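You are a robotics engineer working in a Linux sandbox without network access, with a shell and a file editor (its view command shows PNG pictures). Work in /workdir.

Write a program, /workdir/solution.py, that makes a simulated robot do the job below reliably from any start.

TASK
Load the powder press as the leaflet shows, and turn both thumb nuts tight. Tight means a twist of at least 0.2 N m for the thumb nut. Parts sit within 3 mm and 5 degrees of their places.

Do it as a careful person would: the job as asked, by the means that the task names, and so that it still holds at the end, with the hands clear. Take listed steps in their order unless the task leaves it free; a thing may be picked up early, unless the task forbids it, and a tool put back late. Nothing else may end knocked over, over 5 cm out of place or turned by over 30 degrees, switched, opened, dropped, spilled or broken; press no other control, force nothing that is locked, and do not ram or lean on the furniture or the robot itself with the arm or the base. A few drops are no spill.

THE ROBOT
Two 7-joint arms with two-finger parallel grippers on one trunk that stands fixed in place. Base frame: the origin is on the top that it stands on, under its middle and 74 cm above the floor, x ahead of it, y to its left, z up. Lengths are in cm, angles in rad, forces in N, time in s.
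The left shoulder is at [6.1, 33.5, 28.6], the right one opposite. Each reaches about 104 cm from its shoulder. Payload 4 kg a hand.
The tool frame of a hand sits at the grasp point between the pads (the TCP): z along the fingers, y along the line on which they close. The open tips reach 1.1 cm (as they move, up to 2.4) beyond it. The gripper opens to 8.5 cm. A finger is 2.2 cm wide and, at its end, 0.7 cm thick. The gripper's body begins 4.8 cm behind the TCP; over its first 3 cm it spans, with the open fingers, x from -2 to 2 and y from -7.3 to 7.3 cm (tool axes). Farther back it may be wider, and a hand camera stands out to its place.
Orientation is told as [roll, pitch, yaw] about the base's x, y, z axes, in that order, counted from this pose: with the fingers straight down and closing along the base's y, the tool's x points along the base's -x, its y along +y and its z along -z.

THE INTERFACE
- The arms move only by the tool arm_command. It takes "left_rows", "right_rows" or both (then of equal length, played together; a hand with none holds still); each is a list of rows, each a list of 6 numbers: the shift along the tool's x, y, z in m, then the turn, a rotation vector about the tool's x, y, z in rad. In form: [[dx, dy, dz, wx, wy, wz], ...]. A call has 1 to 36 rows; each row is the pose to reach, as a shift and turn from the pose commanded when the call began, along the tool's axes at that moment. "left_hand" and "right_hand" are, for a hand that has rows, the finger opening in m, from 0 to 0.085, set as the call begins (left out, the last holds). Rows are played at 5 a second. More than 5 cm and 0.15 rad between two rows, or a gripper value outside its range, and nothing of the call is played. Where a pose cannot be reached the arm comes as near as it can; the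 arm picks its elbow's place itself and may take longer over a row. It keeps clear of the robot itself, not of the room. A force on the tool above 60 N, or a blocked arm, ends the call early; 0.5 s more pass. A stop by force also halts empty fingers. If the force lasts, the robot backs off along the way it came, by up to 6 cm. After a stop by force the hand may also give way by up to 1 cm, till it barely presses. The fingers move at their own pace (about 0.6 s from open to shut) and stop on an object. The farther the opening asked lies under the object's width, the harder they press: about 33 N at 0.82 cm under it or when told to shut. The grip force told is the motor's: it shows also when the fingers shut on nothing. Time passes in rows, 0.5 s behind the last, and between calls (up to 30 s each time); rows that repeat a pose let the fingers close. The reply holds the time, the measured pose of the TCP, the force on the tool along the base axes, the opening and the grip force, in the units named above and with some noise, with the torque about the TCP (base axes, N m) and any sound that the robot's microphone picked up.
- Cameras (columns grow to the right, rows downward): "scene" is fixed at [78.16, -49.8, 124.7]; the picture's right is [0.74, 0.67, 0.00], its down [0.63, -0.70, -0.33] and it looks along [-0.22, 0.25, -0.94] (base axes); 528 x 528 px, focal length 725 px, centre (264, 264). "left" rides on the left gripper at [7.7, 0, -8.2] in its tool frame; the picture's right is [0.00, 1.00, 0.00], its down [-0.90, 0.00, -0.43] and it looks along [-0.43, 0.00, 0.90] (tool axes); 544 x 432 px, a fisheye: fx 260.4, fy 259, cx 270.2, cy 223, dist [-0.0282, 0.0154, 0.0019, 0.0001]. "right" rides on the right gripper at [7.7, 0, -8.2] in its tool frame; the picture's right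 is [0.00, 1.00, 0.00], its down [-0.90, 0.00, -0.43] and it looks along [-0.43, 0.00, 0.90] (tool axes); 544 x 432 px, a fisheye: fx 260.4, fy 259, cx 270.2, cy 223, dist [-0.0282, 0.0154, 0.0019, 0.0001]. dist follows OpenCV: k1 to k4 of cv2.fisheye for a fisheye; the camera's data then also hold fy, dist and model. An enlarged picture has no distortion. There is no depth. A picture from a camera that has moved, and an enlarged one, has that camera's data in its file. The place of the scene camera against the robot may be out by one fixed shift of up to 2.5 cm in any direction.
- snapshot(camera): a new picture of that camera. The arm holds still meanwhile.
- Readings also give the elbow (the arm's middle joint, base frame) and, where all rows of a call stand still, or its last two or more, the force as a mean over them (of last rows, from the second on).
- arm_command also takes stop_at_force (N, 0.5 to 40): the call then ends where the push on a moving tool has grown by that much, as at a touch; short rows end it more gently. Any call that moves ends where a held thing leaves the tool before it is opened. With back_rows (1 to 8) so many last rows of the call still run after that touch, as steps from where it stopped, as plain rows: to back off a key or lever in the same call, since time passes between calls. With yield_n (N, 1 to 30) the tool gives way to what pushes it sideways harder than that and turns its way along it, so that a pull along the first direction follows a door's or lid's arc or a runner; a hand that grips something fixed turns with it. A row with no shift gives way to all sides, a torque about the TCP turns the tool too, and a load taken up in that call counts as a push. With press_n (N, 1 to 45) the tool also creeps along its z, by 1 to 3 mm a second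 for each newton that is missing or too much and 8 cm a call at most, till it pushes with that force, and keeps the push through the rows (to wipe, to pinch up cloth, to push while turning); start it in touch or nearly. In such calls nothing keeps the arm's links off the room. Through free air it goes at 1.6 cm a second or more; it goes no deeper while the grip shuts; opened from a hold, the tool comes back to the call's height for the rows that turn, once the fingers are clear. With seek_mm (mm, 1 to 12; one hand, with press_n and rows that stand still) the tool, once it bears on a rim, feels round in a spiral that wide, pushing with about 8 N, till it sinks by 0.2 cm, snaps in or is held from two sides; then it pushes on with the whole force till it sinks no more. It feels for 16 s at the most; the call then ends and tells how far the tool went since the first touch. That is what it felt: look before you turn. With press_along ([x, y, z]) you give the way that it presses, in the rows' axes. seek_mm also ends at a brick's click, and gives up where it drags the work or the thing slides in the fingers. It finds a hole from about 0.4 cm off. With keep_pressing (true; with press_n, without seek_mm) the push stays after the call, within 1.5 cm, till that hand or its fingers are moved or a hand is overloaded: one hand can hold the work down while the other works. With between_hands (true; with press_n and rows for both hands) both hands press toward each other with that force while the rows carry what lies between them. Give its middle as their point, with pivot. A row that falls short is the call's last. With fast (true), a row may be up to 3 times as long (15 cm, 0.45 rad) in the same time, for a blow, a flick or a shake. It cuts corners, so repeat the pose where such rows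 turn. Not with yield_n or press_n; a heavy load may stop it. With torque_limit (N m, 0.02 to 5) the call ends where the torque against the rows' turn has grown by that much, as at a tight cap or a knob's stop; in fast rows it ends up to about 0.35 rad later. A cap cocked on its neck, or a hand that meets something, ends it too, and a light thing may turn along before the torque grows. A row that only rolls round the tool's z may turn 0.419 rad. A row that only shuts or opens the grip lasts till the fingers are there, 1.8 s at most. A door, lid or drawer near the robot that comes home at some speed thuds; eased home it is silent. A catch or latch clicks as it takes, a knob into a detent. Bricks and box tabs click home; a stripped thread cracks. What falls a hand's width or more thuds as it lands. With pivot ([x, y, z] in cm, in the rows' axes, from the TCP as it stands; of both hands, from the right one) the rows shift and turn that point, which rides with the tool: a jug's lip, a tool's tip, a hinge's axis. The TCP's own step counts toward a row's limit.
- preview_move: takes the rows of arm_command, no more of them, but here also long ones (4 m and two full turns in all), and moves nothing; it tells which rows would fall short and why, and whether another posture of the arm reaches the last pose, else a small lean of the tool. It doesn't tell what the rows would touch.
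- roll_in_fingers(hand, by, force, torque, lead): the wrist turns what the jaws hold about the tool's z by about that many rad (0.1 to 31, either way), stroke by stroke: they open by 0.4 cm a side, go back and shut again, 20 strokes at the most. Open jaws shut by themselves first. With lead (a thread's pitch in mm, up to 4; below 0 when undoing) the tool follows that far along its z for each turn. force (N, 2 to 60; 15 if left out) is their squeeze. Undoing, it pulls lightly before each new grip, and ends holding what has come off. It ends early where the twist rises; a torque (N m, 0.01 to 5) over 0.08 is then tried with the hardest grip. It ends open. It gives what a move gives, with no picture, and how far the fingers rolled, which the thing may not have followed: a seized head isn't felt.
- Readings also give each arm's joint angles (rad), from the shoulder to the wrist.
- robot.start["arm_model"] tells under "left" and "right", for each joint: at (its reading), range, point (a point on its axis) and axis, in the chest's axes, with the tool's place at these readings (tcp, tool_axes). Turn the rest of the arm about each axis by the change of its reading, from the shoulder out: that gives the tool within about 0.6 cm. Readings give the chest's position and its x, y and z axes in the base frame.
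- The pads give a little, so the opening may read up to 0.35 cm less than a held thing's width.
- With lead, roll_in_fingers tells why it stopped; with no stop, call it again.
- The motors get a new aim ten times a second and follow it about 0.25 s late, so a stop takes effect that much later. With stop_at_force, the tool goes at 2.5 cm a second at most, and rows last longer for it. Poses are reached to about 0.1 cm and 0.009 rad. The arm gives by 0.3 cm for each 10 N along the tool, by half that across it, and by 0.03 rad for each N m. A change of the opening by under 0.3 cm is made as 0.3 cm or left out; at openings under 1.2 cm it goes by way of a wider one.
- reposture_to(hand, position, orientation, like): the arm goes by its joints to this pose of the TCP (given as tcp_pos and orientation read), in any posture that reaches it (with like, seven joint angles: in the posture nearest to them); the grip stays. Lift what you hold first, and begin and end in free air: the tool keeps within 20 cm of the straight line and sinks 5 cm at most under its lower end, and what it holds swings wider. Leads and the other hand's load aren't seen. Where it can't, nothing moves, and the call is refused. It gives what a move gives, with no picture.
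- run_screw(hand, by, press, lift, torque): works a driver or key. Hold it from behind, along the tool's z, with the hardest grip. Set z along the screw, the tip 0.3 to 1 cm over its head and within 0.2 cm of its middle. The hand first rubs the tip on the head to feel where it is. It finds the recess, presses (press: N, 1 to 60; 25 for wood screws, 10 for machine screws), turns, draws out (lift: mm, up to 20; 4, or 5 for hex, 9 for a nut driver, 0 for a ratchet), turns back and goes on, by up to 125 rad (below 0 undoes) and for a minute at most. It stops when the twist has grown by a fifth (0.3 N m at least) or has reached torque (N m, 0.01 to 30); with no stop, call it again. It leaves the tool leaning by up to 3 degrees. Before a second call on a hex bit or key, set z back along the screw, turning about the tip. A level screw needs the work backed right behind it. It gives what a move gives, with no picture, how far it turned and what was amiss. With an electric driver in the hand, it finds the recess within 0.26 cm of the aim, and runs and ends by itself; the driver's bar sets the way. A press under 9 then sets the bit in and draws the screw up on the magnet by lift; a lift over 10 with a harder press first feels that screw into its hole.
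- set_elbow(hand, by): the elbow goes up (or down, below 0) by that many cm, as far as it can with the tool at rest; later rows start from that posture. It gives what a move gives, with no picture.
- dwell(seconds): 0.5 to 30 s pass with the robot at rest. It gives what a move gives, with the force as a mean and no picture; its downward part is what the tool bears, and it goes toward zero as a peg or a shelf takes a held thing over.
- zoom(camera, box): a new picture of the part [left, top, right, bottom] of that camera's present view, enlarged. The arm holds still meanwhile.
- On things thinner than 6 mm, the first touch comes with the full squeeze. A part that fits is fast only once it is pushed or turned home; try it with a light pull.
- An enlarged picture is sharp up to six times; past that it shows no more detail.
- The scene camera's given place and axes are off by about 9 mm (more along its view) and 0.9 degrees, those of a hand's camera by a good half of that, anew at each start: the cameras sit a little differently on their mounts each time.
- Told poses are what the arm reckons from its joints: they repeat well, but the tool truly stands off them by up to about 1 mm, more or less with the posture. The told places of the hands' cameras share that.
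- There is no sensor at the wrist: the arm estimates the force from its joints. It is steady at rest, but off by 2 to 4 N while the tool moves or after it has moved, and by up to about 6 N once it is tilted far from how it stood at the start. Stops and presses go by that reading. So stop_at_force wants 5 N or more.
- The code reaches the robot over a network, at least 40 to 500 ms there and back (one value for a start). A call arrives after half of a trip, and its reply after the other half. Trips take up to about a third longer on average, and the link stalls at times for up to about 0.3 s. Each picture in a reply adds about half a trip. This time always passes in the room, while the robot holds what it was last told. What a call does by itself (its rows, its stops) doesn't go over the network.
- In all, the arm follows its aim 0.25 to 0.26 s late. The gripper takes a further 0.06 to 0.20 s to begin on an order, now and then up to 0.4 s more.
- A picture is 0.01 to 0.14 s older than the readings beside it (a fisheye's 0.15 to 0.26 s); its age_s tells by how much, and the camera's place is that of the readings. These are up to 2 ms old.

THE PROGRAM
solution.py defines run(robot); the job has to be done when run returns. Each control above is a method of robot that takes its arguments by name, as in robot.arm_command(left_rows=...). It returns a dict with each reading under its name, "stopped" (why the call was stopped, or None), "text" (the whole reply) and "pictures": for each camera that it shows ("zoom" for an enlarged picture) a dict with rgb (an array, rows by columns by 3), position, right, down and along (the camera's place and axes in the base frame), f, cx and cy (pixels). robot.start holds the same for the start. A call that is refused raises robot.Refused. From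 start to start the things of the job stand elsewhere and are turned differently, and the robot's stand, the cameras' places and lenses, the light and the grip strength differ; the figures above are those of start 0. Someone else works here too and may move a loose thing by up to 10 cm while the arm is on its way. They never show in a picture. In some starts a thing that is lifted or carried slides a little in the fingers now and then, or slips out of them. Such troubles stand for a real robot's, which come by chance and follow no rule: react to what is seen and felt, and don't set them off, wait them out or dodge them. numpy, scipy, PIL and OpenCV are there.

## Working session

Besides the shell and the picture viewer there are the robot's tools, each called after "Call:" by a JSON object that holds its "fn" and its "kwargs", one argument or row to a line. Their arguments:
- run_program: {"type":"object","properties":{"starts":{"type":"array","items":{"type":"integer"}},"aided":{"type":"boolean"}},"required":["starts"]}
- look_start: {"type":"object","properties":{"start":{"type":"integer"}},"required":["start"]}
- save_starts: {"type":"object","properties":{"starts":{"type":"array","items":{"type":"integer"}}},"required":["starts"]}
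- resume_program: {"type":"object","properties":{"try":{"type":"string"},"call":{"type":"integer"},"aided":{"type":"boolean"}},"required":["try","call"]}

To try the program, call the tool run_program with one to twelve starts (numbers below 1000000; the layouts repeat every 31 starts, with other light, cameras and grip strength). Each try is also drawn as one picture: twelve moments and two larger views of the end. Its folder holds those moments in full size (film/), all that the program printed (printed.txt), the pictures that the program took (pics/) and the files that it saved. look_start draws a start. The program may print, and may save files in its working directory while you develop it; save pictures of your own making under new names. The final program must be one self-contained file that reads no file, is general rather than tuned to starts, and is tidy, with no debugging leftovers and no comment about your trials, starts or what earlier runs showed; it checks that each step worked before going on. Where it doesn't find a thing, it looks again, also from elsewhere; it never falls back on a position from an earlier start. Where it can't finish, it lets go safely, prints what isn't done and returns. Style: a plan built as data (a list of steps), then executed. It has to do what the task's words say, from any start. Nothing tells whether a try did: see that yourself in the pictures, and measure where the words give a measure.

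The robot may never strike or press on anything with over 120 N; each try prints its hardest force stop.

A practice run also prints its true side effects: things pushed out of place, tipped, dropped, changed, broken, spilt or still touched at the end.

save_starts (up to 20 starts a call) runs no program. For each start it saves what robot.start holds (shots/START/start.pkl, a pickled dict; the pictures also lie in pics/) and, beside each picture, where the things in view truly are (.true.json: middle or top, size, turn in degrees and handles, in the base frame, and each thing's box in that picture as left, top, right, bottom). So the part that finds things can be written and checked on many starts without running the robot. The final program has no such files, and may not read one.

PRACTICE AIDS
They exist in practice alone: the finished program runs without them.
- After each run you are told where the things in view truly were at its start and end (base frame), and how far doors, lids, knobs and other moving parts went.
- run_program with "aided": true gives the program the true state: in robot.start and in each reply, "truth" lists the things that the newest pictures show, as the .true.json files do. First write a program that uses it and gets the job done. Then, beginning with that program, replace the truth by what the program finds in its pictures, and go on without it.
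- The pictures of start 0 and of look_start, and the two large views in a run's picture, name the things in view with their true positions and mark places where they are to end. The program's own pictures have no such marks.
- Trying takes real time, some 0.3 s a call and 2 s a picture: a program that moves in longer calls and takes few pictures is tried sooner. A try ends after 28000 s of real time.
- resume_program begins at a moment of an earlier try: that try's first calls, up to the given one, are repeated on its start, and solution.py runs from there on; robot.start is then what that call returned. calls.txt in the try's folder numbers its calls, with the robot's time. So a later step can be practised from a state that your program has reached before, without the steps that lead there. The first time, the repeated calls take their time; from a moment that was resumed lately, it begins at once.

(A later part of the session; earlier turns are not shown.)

```bash
cd /workdir && ls && wc -l src/*.py solution.py && cat src/a_core.py
```

```text
base.py
build.sh
cal.pkl
dev.py
e1.py
e2.py
e3.py
e4.py
fits.pkl
geo.py
geo2.py
kin.py
mlog.py
mont.py
old_collect.py
pics
runs
shots
solution.py
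src
start0
t1.py
t2.py
t3.py
t4.py
t5.py
t6.py
t7.py
tab.py
   313 src/a_core.py
   138 src/b_shapes.py
   168 src/c_fit.py
    85 src/c_spot.py
   124 src/d_plan.py
   370 src/e_job.py
    32 src/z_log.py
  1230 solution.py
  2460 total
"""Loads the powder press as its leaflet shows and turns both thumb nuts tight.

The right arm does the work. Parts are found by colour and outline in the hand camera's pictures,
and their poses are measured by fitting edge models to enlarged pictures. Lengths are in cm.
"""
import itertools
from dataclasses import dataclass, field
from functools import cached_property, reduce

import cv2
import numpy as np
from scipy.spatial.transform import Rotation

X, Y, Z = np.eye(3)
PI = np.pi


class Trouble(Exception):
    """Something did not go as planned."""


# ---------------------------------------------------------------- geometry

def turn(vector):
    return Rotation.from_rotvec(vector).as_matrix()


def turn_of(matrix):
    return Rotation.from_matrix(matrix).as_rotvec()


def unit(vector):
    return vector / np.maximum(np.linalg.norm(vector, axis=-1, keepdims=True), 1e-9)


def swing(a, b):
    """The shortest turn, as a rotation vector, that takes direction a to direction b."""
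    axis = np.cross(a, b)
    size = np.linalg.norm(axis)
    return (axis / size if size > 1e-9 else X) * np.arctan2(size, np.dot(a, b))


def angle(a, b):
    return float(np.linalg.norm(swing(a, b)))


def wrap(value, near=0.0, period=2 * PI):
    return near + (value - near + period / 2) % period - period / 2


class Pose:
    def __init__(self, p=(0, 0, 0), R=np.eye(3)):
        self.p, self.R = np.array(p, float), R

    def __call__(self, points):
        return np.asarray(points, float) @ self.R.T + self.p

    def __matmul__(self, other):
        return Pose(self(other.p), self.R @ other.R)

    def local(self, points):
        return (np.asarray(points, float) - self.p) @ self.R

    def inverse(self):
        return Pose(-self.p @ self.R, self.R.T)

    def moved(self, shift, spin=(0, 0, 0)):
        return Pose(self.p + shift, turn(spin) @ self.R)

    def at_height(self, z):
        return Pose([self.p[0], self.p[1], z], self.R)

    @property
    def axis(self):
        return self.R[:, 2]

    @property
    def heading(self):
        return np.arctan2(self.R[1, 0], self.R[0, 0])


# ---------------------------------------------------------------- the arm

FINGERS_DOWN = np.diag([-1.0, 1.0, -1.0])
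SHOULDER = np.array([6.1, -33.5, 28.6])
WRIST_TO_TCP = 31.0
WRIST_REACH = (26.5, 71.5)
OPEN = 8.5
TRAVEL_Z = 14.0


def hand_axes(yaw, lean=(0, 0, 0)):
    return turn(lean) @ turn(yaw * Z) @ FINGERS_DOWN


def yaw_and_lean(R, near=PI):
    lean = swing(-Z, R[:, 2])
    return wrap(Pose(R=turn(-lean) @ R @ FINGERS_DOWN).heading, near), lean


def reachable(pose, slack=0.0):
    return WRIST_REACH[0] - slack < np.linalg.norm(pose([0, 0, -WRIST_TO_TCP]) - SHOULDER) < WRIST_REACH[1] + slack


def drawn_back(pose):
    """The pose moved back along the fingers to the height for travel."""
    return pose.moved(pose.axis * max(TRAVEL_Z - 1 - pose.p[2], 0) / pose.axis[2])


def tip_reach(opening):
    """How far the fingertips stand beyond the TCP."""
    return np.sqrt(5.75 ** 2 - (opening / 2 - 0.55) ** 2) - 3.33


class Arm:
    def __init__(self, robot, side):
        self.robot, self.side = robot, side
        self.offset = np.zeros(3)  # from the arm's own reckoning to the one that the pictures carry
        self.reply, self.settled = robot.start, True

    def read(self, name):
        return self.reply[f"{self.side}_{name}"]

    @property
    def pose(self):
        R = Rotation.from_euler("xyz", self.read("orientation")).as_matrix() @ FINGERS_DOWN
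        return Pose(self.read("tcp_pos") + self.offset, R)

    @property
    def opening(self):
        return self.read("grip_width")

    def call(self, control, **arguments):
        self.reply, self.settled = getattr(self.robot, control)(**arguments), control == "dwell"
        return self.reply["stopped"]

    def play(self, rows, opening=None, **options):
        options[f"{self.side}_rows"] = [[float(v) for v in row] for row in rows]
        if opening is not None:
            options[f"{self.side}_hand"] = float(np.clip(opening, 0, OPEN)) / 100
        return self.call("arm_command", **options)

    def grip(self, opening):
        self.play([np.zeros(6)] * 4, opening)

    def path(self, goals, step):
        """Poses a row apart, resting for a row at each goal. The working hand's yaw stays within its wrist's range."""
        here = self.pose
        working = self.side == "right"
        yaw, lean = yaw_and_lean(here.R, PI + self.read("joint angles")[6] if working else 0.0)
        state, states = np.r_[here.p, lean, yaw], []
        for goal in goals:
            yaw, lean = yaw_and_lean(goal.R, state[6])
            if working and abs(yaw - state[6]) > 0.2:
                yaw = wrap(yaw, PI)
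            change = np.r_[goal.p, lean, yaw] - state
            count = int(max(np.linalg.norm(change[:3]) / step, (np.linalg.norm(change[3:6]) + abs(change[6])) / 0.135)) + 1
            states += [state + change * min((k + 1) / count, 1) for k in range(count + 1)]
            state = states[-1]
        return [Pose(s[:3], hand_axes(s[6], s[3:6])) for s in states]

    def move(self, *goals, step=4.0, opening=None, **options):
        """Goes through the goals; returns why it was stopped, or None."""
        poses = self.path(goals, step)
        while poses:
            here, rows = self.pose.inverse(), []
            while poses and len(rows) < 36 and (not rows or np.linalg.norm(rows[-1][3:]) < 2.7):
                row = here @ poses.pop(0)
                rows.append(np.r_[row.p / 100, turn_of(row.R)])
            stopped = self.play(rows, opening, **options)
            if stopped:
                return stopped
            if np.linalg.norm(here(self.pose.p) - row.p) > 0.6 or np.linalg.norm(turn_of(row.R.T @ here.R @ self.pose.R)) > 0.06:
                return "the arm fell short"
        return None

    def go(self, *goals, **options):
        stopped = self.move(*goals, **options)
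        if stopped:
            raise Trouble(stopped)

    def rise(self):
        """Draws the hand back along its fingers till it is above everything on the table."""
        if self.pose.p[2] < TRAVEL_Z - 1.5:
            self.move(drawn_back(self.pose), step=2.0)
        if self.pose.p[2] < TRAVEL_Z - 1.5:
            raise Trouble("the hand cannot rise")

    def travel(self, goal, opening=None):
        """Goes to the goal by a way above everything on the table; the fingers move once they are up there."""
        self.rise()
        self.go(drawn_back(goal), opening=opening)
        if goal.p[2] < TRAVEL_Z - 1:
            self.go(goal, step=0.5, stop_at_force=10)

    def reposture(self):
        """Takes the working posture: elbow up, wrist in the middle of its range."""
        stopped = self.call("reposture_to", hand=self.side, position=[48, -28, 30], orientation=[0, 0, PI],
                            like=[0.2, 0.45, 0.1, 1.45, 0.0, 1.2, 0.0])
        if stopped:
            raise Trouble(stopped)


# ---------------------------------------------------------------- the hand camera

MOUNT = Pose([7.7, 0.0, -8.1], np.array([[0, -0.9028, -0.43], [1, 0, 0], [0, -0.43, 0.9028]]))


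def mount_error(values):
    return Pose(values[:3], turn(values[3:6]))


class View:
    """A picture of the hand camera, with the pose of the tool when it was taken."""

    def __init__(self, picture, opening, error):
        self.lens, self.rgb, self.opening = picture, picture["rgb"], opening
        u, _, v = np.linalg.svd(np.c_[picture["right"], picture["down"], picture["along"]])
        self.told = Pose(picture["position"], u @ v)
        self.tool = self.told @ MOUNT.inverse()
        self.camera = self.told @ error
        self.smooth = cv2.GaussianBlur(np.log(self.rgb + np.float32(15)), (0, 0), 0.8)

    def project(self, points, camera=None):
        return to_pixels(self.lens, (camera or self.camera).local(points))

    def scale(self, point):
        """Pixels to the cm at that point."""
        return self.lens["f"] / max(self.camera.local(point)[2], 1.0)

    def inside(self, pixels, border=3):
        height, width = self.rgb.shape[:2]
        return ((pixels > border) & (pixels < [width - 1 - border, height - 1 - border])).all(-1)

    def sample(self, pixels):
        pixels = pixels.astype(np.float32)
        return cv2.remap(self.smooth, pixels[..., 0], pixels[..., 1], cv2.INTER_LINEAR, borderMode=cv2.BORDER_REPLICATE)

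    @cached_property
    def edge_maps(self):
        """The size of a cell in pixels, and for each of twelve directions how clear an edge each cell holds."""
        maps = [cv2.resize(cv2.dilate(m, np.ones((3, 3))), None, fx=0.25, fy=0.25, interpolation=cv2.INTER_AREA)
                for m in edge_evidence(self.smooth, 12)]
        return 4, np.array([cv2.GaussianBlur(m, (0, 0), 0.7) for m in maps])


def edge_evidence(image, count):
    """For each of so many directions of an edge's normal, a map of how clearly such an edge shows."""
    dx, dy = (cv2.Sobel(image, cv2.CV_32F, *order, scale=0.125) for order in ((1, 0), (0, 1)))
    xx, xy, yy = (dx * dx).sum(-1), (dx * dy).sum(-1), (dy * dy).sum(-1)
    for a in np.arange(count) * PI / count:
        c, s = np.cos(a), np.sin(a)
        across = np.sqrt(np.abs(c * c * xx + 2 * c * s * xy + s * s * yy))
        along = np.sqrt(np.abs(s * s * xx - 2 * c * s * xy + c * c * yy))
        clear = np.maximum(across - 2 * along - 0.006, 0)
        yield (clear / (clear + 0.03)).astype(np.float32)


def to_pixels(lens, points):
    xy, depth = points[..., :2], points[..., 2:]
    if lens.get("model") == "fisheye":
        theta = np.arctan2(np.linalg.norm(xy, axis=-1, keepdims=True), depth)
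        xy = unit(xy) * theta * (1 + sum(k * theta ** (2 * i + 2) for i, k in enumerate(lens["dist"])))
    else:
        xy = xy / np.maximum(depth, 0.1)
    return xy * [lens["f"], lens.get("fy", lens["f"])] + [lens["cx"] - 0.5, lens["cy"] - 0.5]


class Camera:
    def __init__(self, robot, arm):
        self.robot, self.arm = robot, arm
        self.lens = robot.start["pictures"]["right"]
        self.error = Pose()

    def take(self, control, name, **arguments):
        if not self.arm.settled:
            self.arm.call("dwell", seconds=0.6)
        picture = getattr(self.robot, control)(camera="right", **arguments)["pictures"][name]
        view = View(picture, self.arm.opening, self.error)
        self.arm.offset = view.tool.p - self.arm.read("tcp_pos")
        return view

    def wide(self):
        return self.take("snapshot", "right")

    def close(self, points, margin):
        """An enlarged picture that holds the points with a margin round them."""
        around = np.asarray(points, float).reshape(-1, 1, 3) + margin * np.r_[np.eye(3), -np.eye(3)]
        pixels = to_pixels(self.lens, (self.arm.pose @ MOUNT @ self.error).local(around.reshape(-1, 3)))
        low, high = pixels.min(0), pixels.max(0)
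        half = np.clip((high - low).max() / 2, 46, 170)
        middle = np.clip((low + high) / 2, half, np.array(self.lens["rgb"].shape[1::-1]) - half)
        box = [int(v) for v in np.r_[middle - half, middle + half]]
        return self.take("zoom", "zoom", box=box)


def viewpoint(target, sideways):
    """A pose within reach, above everything on the table, from which the camera sees the target."""
    outward = unit((target - SHOULDER) * [1, 1, 0])
    for lean in np.radians([0, 8, -8, 16, -16, 24, -24, 32, -32, 40, -40]):
        R = hand_axes(PI, np.cross(outward, Z) * lean)
        pose = Pose(target + sideways * Y - R @ [2.5, 0, 12.0], R)
        pose = pose.at_height(max(pose.p[2], TRAVEL_Z + 5 * abs(lean)))
        if reachable(pose):
            return pose
    raise Trouble("it lies out of reach")


SURVEYS = [[Pose([x, -18, 32], hand_axes(PI / 2)) for x in (28, 47, 65)],
           [Pose([x, y, 26], hand_axes(PI, Y * lean)) for x, y, lean in
            ((68, -30, -0.3), (68, -10, -0.3), (46, -10, 0), (46, -30, 0), (28, -26, 0.2), (28, -12, 0.2))]]
CALIBRATION_VIEWS = [(5, -4, 21, PI / 2), (-4, -5, 14, PI / 2), (-6, -6, 15, PI), (4, 4, 16, 1.5 * PI),
                     (-3, 2, 21, 1.5 * PI), (4, 4, 20, PI), (0, 0, 13, PI)]
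```

```bash
cd /workdir && cat src/b_shapes.py src/c_fit.py src/c_spot.py
```

```text
# ---------------------------------------------------------------- shapes

def corner_distance(*excess):
    """The signed distance from a solid, given how far a point lies beyond each of its bounds."""
    return np.sqrt(sum(np.maximum(e, 0) ** 2 for e in excess)) + np.minimum(reduce(np.maximum, excess), 0)


def circle(radius, z, x=0.0, count=48):
    """Points on a level circle, each with its tangent."""
    a = np.arange(count) * 2 * PI / count
    return np.c_[x + radius * np.cos(a), radius * np.sin(a), z + 0 * a, -np.sin(a), np.cos(a), 0 * a]


def line(start, end, spacing=0.3):
    """Points on a line, each with its tangent."""
    span = np.subtract(end, start)
    count = max(int(np.linalg.norm(span) / spacing), 2)
    return np.c_[start + span * (np.arange(count)[:, None] + 0.5) / count, np.tile(unit(span), (count, 1))]


def rectangle(x, y, z):
    corners = [(x, y, z), (-x, y, z), (-x, -y, z), (x, -y, z)]
    return np.vstack([line(corners[k - 1], corners[k]) for k in range(4)])


@dataclass
class Tube:
    """An upright cylinder, hollow where it has a bore."""
    radius: float
    bottom: float
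    top: float
    bore: float = -9.0
    x: float = 0.0

    def distance(self, points):
        r, z = np.hypot(points[..., 0] - self.x, points[..., 1]), points[..., 2]
        return corner_distance(np.maximum(r - self.radius, self.bore - r), np.maximum(self.bottom - z, z - self.top))

    def contour(self, eye):
        dx, dy = eye[0] - self.x, eye[1]
        spread = np.arccos(min(self.radius / np.hypot(dx, dy), 1.0))
        feet = [[self.x + self.radius * np.cos(a), self.radius * np.sin(a), 0]
                for a in np.arctan2(dy, dx) + np.array([spread, -spread])]
        return [line(foot + (self.bottom + 0.2) * Z, foot + (self.top - 0.2) * Z) for foot in feet]


@dataclass
class Block:
    low: tuple
    high: tuple

    def distance(self, points):
        return corner_distance(*(np.maximum(self.low[k] - points[..., k], points[..., k] - self.high[k]) for k in range(3)))

    def contour(self, eye):
        return []


@dataclass(eq=False)
class Shape:
    """A rigid thing. Its origin is the middle of its underside."""
    name: str
    solids: list
    edges: list = ()
    face: np.ndarray = None  # points on top that show its colour
    colour: tuple = ()  # log red/green, log blue/green and log brightness, all against the work board
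    radius: float = 0.0
    height: float = 0.0
    width: float = 0.0  # between the fingers
    grip_level: float = 0.0  # of the fingertips above its underside

    def distance(self, points):
        return reduce(np.minimum, (solid.distance(points) for solid in self.solids))

    def outline(self, eye):
        return np.vstack([*self.edges, *[edge for solid in self.solids for edge in solid.contour(eye)]])


@dataclass(eq=False)
class Thing:
    shape: Shape
    pose: Pose

    def distance(self, points):
        return self.shape.distance(self.pose.local(points))

    @property
    def middle(self):
        return self.pose(self.shape.height / 2 * Z)

    @property
    def span(self):
        """Points along its length."""
        ends = {BRIDGE: [-5 * X, 5 * X], BED: [-6 * X - 3 * Y, 6 * X + 3 * Y, 6 * X - 3 * Y, 3 * Y - 6 * X]}
        return self.pose(np.array(ends.get(self.shape, [0 * X])) + self.shape.height / 2 * Z)


STUD_X, STUD_TOP, SHOULDER_TOP, BED_TOP, BOARD_TOP = 4.6, 9.4, 7.0, 2.6, 0.8

PAN = Shape("pan", [Tube(1.85, 0, 1.0)], [circle(1.855, 1.0), circle(1.78, 1.0), circle(1.85, 0.08)],
            circle(1.2, 1.0), (0.45, 0.30, 0.25), 1.85, 1.0, 3.7, 0.45)
RING = Shape("ring", [Tube(2.5, 0, 2.0, 1.9)],
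             [circle(2.48, 1.99), circle(2.01, 2.0), circle(1.9, 1.89), circle(2.5, 0.05), circle(1.9, 0.1)],
             circle(2.25, 2.0), (-0.12, 0.10, -0.4), 2.5, 2.0, 5.0, 0.6)
TILE = Shape("tile", [Tube(1.8, 0.1, 1.1)], [circle(1.8, 1.1), circle(1.7, 1.2), circle(1.8, 0.11)],
             circle(1.2, 1.2), (-0.95, 0.10, 0.15), 1.8, 1.2, 3.6, 0.7)
PLUNGER = Shape("plunger", [Tube(1.8, 0.1, 0.86), Tube(1.1, 0.8, 2.37)],
                [circle(1.79, 0.86), circle(1.8, 0.1), circle(1.08, 2.37), circle(1.1, 0.9, count=24)],
                circle(0.7, 2.4), (-0.18, 0.12, 0.5), 1.8, 2.4, 2.2, 1.3)
BRIDGE = Shape("bridge", [Block((-6.2, -1.3, 0), (6.2, 1.3, 1.2))],
               [rectangle(6.165, 1.275, 1.2), rectangle(6.2, 1.3, 0.03), circle(0.475, 1.2, STUD_X), circle(0.475, 1.2, -STUD_X)],
               rectangle(3.5, 0.6, 1.2), (0.56, 0.06, -0.07), 1.3, 1.2, 2.6, 0.25)
NUT = Shape("nut", [Tube(1.5, 0.5, 1.5), Tube(1.0, 0, 0.5)],
            [circle(1.46, 1.5), circle(0.433, 1.5, count=36), circle(1.49, 0.5), circle(1.0, 0, count=16)],
            circle(1.0, 1.5), (0.03, -0.52, -0.1), 1.5, 1.5, 3.0, 0.45)
PARTS = (PAN, RING, TILE, PLUNGER, BRIDGE, NUT)

# The bed's origin lies on the table, under its middle.
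BED = Shape("bed", [Block((-6.8, -4.2, BOARD_TOP), (6.8, 4.2, 2.56))]
            + [Tube(r, z0, z1, x=x) for x in (-STUD_X, STUD_X) for r, z0, z1 in ((0.7, 2.56, 6.96), (0.4, 6.96, 9.36))],
            [rectangle(6.8, 4.2, 2.56), circle(1.9, 2.56)]
            + [circle(r, z, x, n) for x in (-STUD_X, STUD_X) for r, z, n in ((0.7, 6.96, 24), (0.32, 9.36, 16))],
            rectangle(6.0, 3.2, BED_TOP), (-0.26, 0.22, -0.19), 4.2, 2 * BED_TOP)
# The corner brackets and the two rests; the table and the work board. Both share the bed's origin.
FITTINGS = Shape("fittings", [Block((-7.4, -4.8, 0), (7.4, 4.8, 1.8)),
                              Block((-3.55, -13.1, 0), (-2.85, -9.9, 1.8)), Block((2.85, -13.1, 0), (3.55, -9.9, 1.8))])
GROUND = Shape("ground", [Block((-99, -99, -9), (99, 99, 0)), Block((-28, -18, -1), (28, 10, BOARD_TOP))])


def fingers(tool, opening):
    """The fingers as far as they hide things from the hand's camera."""
    near, tip = opening / 2 - 0.12, tip_reach(opening) + 0.1
    solids = []
    for y0, y1, z0, z1, x in ((near, near + 1.0, tip - 4, tip, 1.2), (near + 0.4, near + 3.5, -6, tip - 2.0, 1.5)):
        solids += [Block((-x, y0, z0), (x, y1, z1)), Block((-x, -y1, z0), (x, -y0, z1))]
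    return Thing(Shape("fingers", solids), tool)


# ---------------------------------------------------------------- fitting shapes to pictures

SIGHT_STEPS = np.r_[0.003:0.05:0.006, 0.05:0.85:0.016]
FREE = np.array([3, 3, 3, 1, 1, 1.0])
SLIDING = np.array([3, 3, 1e-4, 1e-5, 1e-5, 1])
MOUNT_SPREAD = np.array([0.6, 0.6, 0.6, 0.015, 0.015, 0.015])


def in_sight(view, points, blockers):
    rays = points[:, None] + (view.camera.p - points)[:, None] * SIGHT_STEPS[:, None]
    seen = view.inside(view.project(points))
    for thing in blockers:
        seen[seen] = thing.distance(rays[seen]).min(-1) > -0.025
    return seen


@dataclass
class Edges:
    """Points on a thing's visible outline, and the pixels where they are taken to be."""
    view: View
    points: np.ndarray
    pixels: np.ndarray
    normals: np.ndarray
    strength: np.ndarray

    @classmethod
    def expected(cls, view, thing, blockers=()):
        outline = thing.shape.outline(thing.pose.local(view.camera.p))
        outline = outline[in_sight(view, thing.pose(outline[:, :3]), [thing, fingers(view.tool, view.opening), *blockers])]
        pixels = view.project(thing.pose(outline[:, :3]))
        along = unit(view.project(thing.pose(outline[:, :3] + 0.01 * outline[:, 3:])) - pixels)
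        return cls(view, outline[:, :3], pixels, along[:, ::-1] * [1, -1], np.ones(len(pixels)))

    def snapped(self, reach):
        """Moves each pixel along its normal to the likeliest edge within about that reach."""
        if not len(self.pixels):
            return self
        steps = np.arange(-reach - 1, reach + 1.01, 0.5)
        across = self.pixels[:, None] + self.normals[:, None] * steps[:, None]
        along = self.normals[:, None, ::-1] * [1, -1]
        profile = np.mean([self.view.sample(across + k * along) for k in (-2, -1, 0, 1, 2)], axis=0)
        slope = np.linalg.norm(profile[:, 2:] - profile[:, :-2], axis=2)
        before, here, after, steps = slope[:, :-2], slope[:, 1:-1], slope[:, 2:], steps[2:-2]
        merit = (here >= before) * (here > after) * np.sqrt(here) * np.exp(-0.5 * (steps / (0.8 * reach)) ** 2)
        best = (np.arange(len(merit)), merit.argmax(1))
        shift = steps[best[1]] + 0.25 * (before - after)[best] / np.minimum((before - 2 * here + after)[best], -1e-6) * (merit[best] > 0)
        strength = np.clip((here[best] * (merit[best] > 0) - 0.012) / 0.02, 0, 1)
        return Edges(self.view, self.points, self.pixels + self.normals * shift[:, None], self.normals, strength)

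    def shifted(self, reach):
        """Shifts the whole outline to where the picture's edges match it best."""
        if not len(self.pixels):
            return self
        cell, maps = self.view.edge_maps
        n = int(reach / cell) + 1
        maps = np.pad(maps, ((0, 0), (n, n), (n, n)))
        bins = np.round(np.arctan2(self.normals[:, 1], self.normals[:, 0]) / PI * len(maps)).astype(int) % len(maps)
        cells = ((self.pixels + 0.5) / cell).astype(int)
        votes = sum(maps[k, v:v + 2 * n + 1, u:u + 2 * n + 1] for k, (u, v) in zip(bins, cells))
        shift = (np.array(np.unravel_index(votes.argmax(), votes.shape))[::-1] - n) * cell
        return Edges(self.view, self.points, self.pixels + shift, self.normals, self.strength)

    def misfit(self, pose, error=None):
        camera = self.view.told @ error if error else None
        return ((self.view.project(pose(self.points), camera) - self.pixels) * self.normals).sum(1)


def solve(misfit, start, spread, weights, tolerance):
    """Robust least squares for the values, held toward zero by their spread."""
    residual = misfit(start)
    jacobian = np.array([misfit(start + 1e-4 * e) - residual for e in np.eye(len(start))]).T / 1e-4
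    step, prior = np.zeros(len(start)), np.diag(9 / spread ** 2)
    for k in range(8):
        w = weights / (1 + ((residual + jacobian @ step) / tolerance) ** 2 * (k > 0))
        step = -np.linalg.solve((jacobian.T * w) @ jacobian + prior, (jacobian.T * w) @ residual + prior @ start)
    return start + step


def adjust(thing, edges, tolerance, spread=FREE, anchor=None):
    """The thing, moved so that its outline lies on the edges."""
    anchor = anchor or thing.pose
    start = np.r_[thing.pose.p - anchor.p, turn_of(thing.pose.R @ anchor.R.T)]
    values = solve(lambda v: np.concatenate([e.misfit(anchor.moved(v[:3], v[3:])) for e in edges]),
                   start, spread, np.concatenate([e.strength for e in edges]), tolerance)
    return Thing(thing.shape, anchor.moved(values[:3], values[3:]))


def refine(thing, views, reaches, blockers=(), spread=FREE, anchor=None):
    for reach in reaches:
        edges = [Edges.expected(view, thing, blockers).snapped(reach) for view in views]
        thing = adjust(thing, edges, max(0.5, reach / 4), spread, anchor)
    return thing


def agreement(thing, views, blockers=()):
    """The share of the thing's visible outline that the pictures bear out."""
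    edges = [Edges.expected(view, thing, blockers).snapped(3) for view in views]
    merit = np.concatenate([e.strength * np.exp(-0.5 * (e.misfit(thing.pose) / 1.2) ** 2) for e in edges])
    return float(merit.sum() / max(len(merit), 40 * len(views)))


def polish(thing, views, blockers=(), spread=FREE):
    """Nudges a fit off neighbouring edges that may have caught it. Returns the best fit and its agreement."""
    camera, top = views[0].camera, thing.pose(thing.shape.height * Z)
    nudges = [(0.25 * unit(top - camera.p), 0 * Z)] + [(0.07 * axis, 0 * Z) for axis in camera.R.T[:2]]
    nudges += [(0 * Z, 0.05 * axis) for axis in thing.pose.R.T[:2]]
    best = thing, agreement(thing, views, blockers)
    for (shift, spin), sign in itertools.product(2 * nudges, (1, -1)):
        if best[1] > 0.9:
            break
        shift, spin = sign * shift * (spread[:3] > 0.1), sign * spin * (spread[3:] > 0.1)
        pose = best[0].pose
        nudged = Thing(thing.shape, Pose(top + shift + turn(spin) @ (pose.p - top), turn(spin) @ pose.R))
        nudged = refine(nudged, views, (4, 3, 2), blockers, spread)
        best = max(best, (nudged, agreement(nudged, views, blockers)), key=lambda fit: fit[1])
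    return best


def locate(guesses, views, reach, blockers=(), spread=FREE):
    """The best fit that any of the guesses leads to, and its agreement. The reach is in cm."""
    fits = []
    for thing in guesses:
        edges = [Edges.expected(view, thing, blockers).shifted(reach * view.scale(thing.middle)) for view in views]
        thing = adjust(thing, edges, 5.0, spread * [1, 1, 1, 0.02, 0.02, 0.02])
        thing = refine(thing, views, (10, 7, 5, 3), blockers, spread)
        fits.append((thing, agreement(thing, views, blockers)))
    thing = max(fits, key=lambda fit: fit[1])[0]
    return polish(refine(thing, views, (3, 2), blockers, spread), views, blockers, spread)


def plainest(expected, others, views, reach, blockers):
    """The thing at its expected height and lean, unless the pictures speak clearly for another pose."""
    plain = locate([expected], views, reach, blockers, SLIDING)
    if plain[1] > 0.88:
        return plain
    free = locate([plain[0], *others], views, reach, blockers)
    return free if free[1] > plain[1] + 0.08 else plain


def leanings(thing):
    """The thing as it may lie: level, or propped up on an edge."""
    if thing.shape is BRIDGE:
        spins = [thing.pose.R @ [roll, pitch, yaw] for roll in (0, -0.3, 0.3, -0.6, 0.6)
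                 for pitch, yaw in ((0, 0), (0.12, 0), (-0.12, 0), (0, 0.06), (0, -0.06))]
    else:
        spins = [0 * Z, *circle(0.4, 0, count=8)[:, :3], *circle(0.8, 0, count=8)[:, :3]]
    return [Thing(thing.shape, Pose(thing.middle - turn(spin) @ (thing.middle - thing.pose.p), turn(spin) @ thing.pose.R))
            for spin in spins]


def calibrate(bed, views):
    """Finds how the camera sits on its mount, together with the bed's pose, from pictures of the bed."""
    level = np.array([3, 3, 0.002, 0.002, 0.002, 0.2])
    guesses = [Thing(BED, bed.pose.moved(0, spin * Z)) for spin in (0, -0.04, 0.04)]
    fits = [locate(guesses, [view], 2.5, spread=FREE * [1, 1, 1, 0.05, 0.05, 0.2])[0] for view in views]
    edges = [Edges.expected(view, fit).snapped(2) for view, fit in zip(views, fits)]
    values = np.zeros(12)
    for tolerance, reach in ((10, 0), (3, 0), (1, 4), (0.7, 3), (0.5, 2), (0.5, 2), (0.5, 0)):
        values = solve(lambda v: np.concatenate([e.misfit(bed.pose.moved(v[:3], v[3:6]), mount_error(v[6:])) for e in edges]),
                       values, np.r_[level, MOUNT_SPREAD], np.concatenate([e.strength for e in edges]), tolerance)
        fit, error = Thing(BED, bed.pose.moved(values[:3], values[3:6])), mount_error(values[6:])
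        for view in views:
            view.camera = view.told @ error
        if reach:
            edges = [Edges.expected(view, fit).snapped(reach) for view in views]
    return fit, error


# ---------------------------------------------------------------- spotting things in wide pictures

CELL = 0.2
PLAN_Z = 1.8
PLAN = np.stack(np.meshgrid(np.arange(6, 96, CELL), np.arange(-40, 4, CELL), [PLAN_Z]), -1)[:, :, 0]
FINGERS_ROW = 268  # the open fingers fill the picture from this row on


def tint(log_rgb):
    return np.stack([log_rgb[..., 0] - log_rgb[..., 1], log_rgb[..., 2] - log_rgb[..., 1], log_rgb.mean(-1)], -1)


def likeness(tints, shape):
    strong = np.hypot(*shape.colour[:2]) > 0.45
    leeway = np.array([0.2, 0.16, 0.5] if strong else [0.07, 0.06, 0.35 if shape is PLUNGER else 0.2])
    if shape is PAN or shape is BRIDGE:
        leeway[1] = 0.09
    return np.exp(-0.5 * (((tints - shape.colour) / leeway) ** 2).sum(-1))


class Overview:
    """A wide picture, redrawn as a plan of the table."""

    def __init__(self, view):
        self.eye = view.camera.p
        pixels = view.project(PLAN)
        image = view.sample(pixels)
        steepness = unit(self.eye - PLAN)[..., 2]
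        self.trust = view.inside(pixels, 8) * (pixels[..., 1] < FINGERS_ROW) * np.clip((steepness - 0.6) / 0.3, 0, 1) ** 0.5
        tints = tint(image)
        brown = (np.abs(tints[..., :2] - [0.2, -0.15]) < [0.09, 0.08]).all(-1) & (self.trust > 0) & (PLAN[..., 1] > -33)
        self.board = np.median(tints[brown], axis=0) if brown.sum() > 500 else np.array([0.2, -0.15, 4.7])
        self.tints = tints - self.board
        self.edges = [cv2.dilate(m, np.ones((2, 2))) for m in edge_evidence(image, 8)]

    def discs(self, shape):
        """Scored places of a round part."""
        x, y = np.meshgrid(*2 * [np.arange(-15, 16) * CELL])
        r, direction = np.hypot(x, y), np.round(np.arctan2(y, x) / PI * 8) % 16
        face = (r < shape.radius - 0.15) & (r > {RING: 1.8, NUT: 0.5}.get(shape, -1))
        rim = np.abs(r - shape.radius - 0.1) < 0.2
        colour = cv2.filter2D(likeness(self.tints, shape), -1, face / face.sum())
        arcs = [cv2.filter2D(m, -1, rim * (direction == k) / (rim * (direction == k)).sum()) for k, m in enumerate(2 * self.edges)]
        score = colour * np.exp(np.log(np.abs(arcs) + 0.03).mean(0)) * self.trust
        peaks = (score > 0.05) & (score == cv2.dilate(score, np.ones((15, 15))))
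        return [(s, Pose(p - shape.height * Z)) for s, p in zip(score[peaks], PLAN[peaks])]

    def slabs(self, shape):
        """Scored places of the bridge or the bed."""
        size = np.subtract(shape.solids[0].high, shape.solids[0].low)[:2]
        mask = cv2.morphologyEx(np.uint8((likeness(self.tints, shape) > 0.25) & (self.trust > 0)), cv2.MORPH_CLOSE, np.ones((3, 3)))
        mask = cv2.morphologyEx(mask, cv2.MORPH_OPEN, np.ones((5, 5)))
        for contour in cv2.findContours(mask, cv2.RETR_EXTERNAL, cv2.CHAIN_APPROX_SIMPLE)[0]:
            middle, sides, degrees = cv2.minAreaRect(contour)
            heading = wrap(np.radians(degrees) + (sides[0] < sides[1]) * PI / 2, 0, PI)
            misfit = (np.sort(sides)[::-1] * CELL - size) / (0.2 * size + 0.6)
            score = np.exp(-0.5 * misfit @ misfit) * self.trust[int(middle[1]), int(middle[0])]
            if score > 0.02:
                place = PLAN[0, 0] + np.r_[middle, 0] * CELL
                top = BED_TOP if shape is BED else 2.5
                place += (self.eye - place) * (top - PLAN_Z) / (self.eye[2] - PLAN_Z)
                yield score, Pose(place - shape.solids[0].high[2] * Z, turn(heading * Z))

    def shows(self, point):
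        """Where that point appears in the plan."""
        return point + (point - self.eye) * (point[2] - PLAN_Z) / (self.eye[2] - point[2])


def spot(overviews, shape, seated=()):
    """Rough places of things of that shape, the likeliest first, leaving out those that are seated."""
    found = []
    for overview in overviews:
        taken = [overview.shows(thing.middle) for thing in seated if thing.shape is shape]
        found += [(score, Thing(shape, pose)) for score, pose in (overview.slabs if shape in (BED, BRIDGE) else overview.discs)(shape)
                  if all(np.linalg.norm((pose.p - point)[:2]) > 2.5 for point in taken)]
    places = []
    for score, thing in sorted(found, key=lambda entry: -entry[0]):
        twin = next((entry for entry in places if np.linalg.norm(entry[1].middle - thing.middle) < 2.4), None)
        if twin:
            twin[0] += score / 2
        else:
            places.append([score, thing])
    return sorted(places, key=lambda entry: -entry[0])
```

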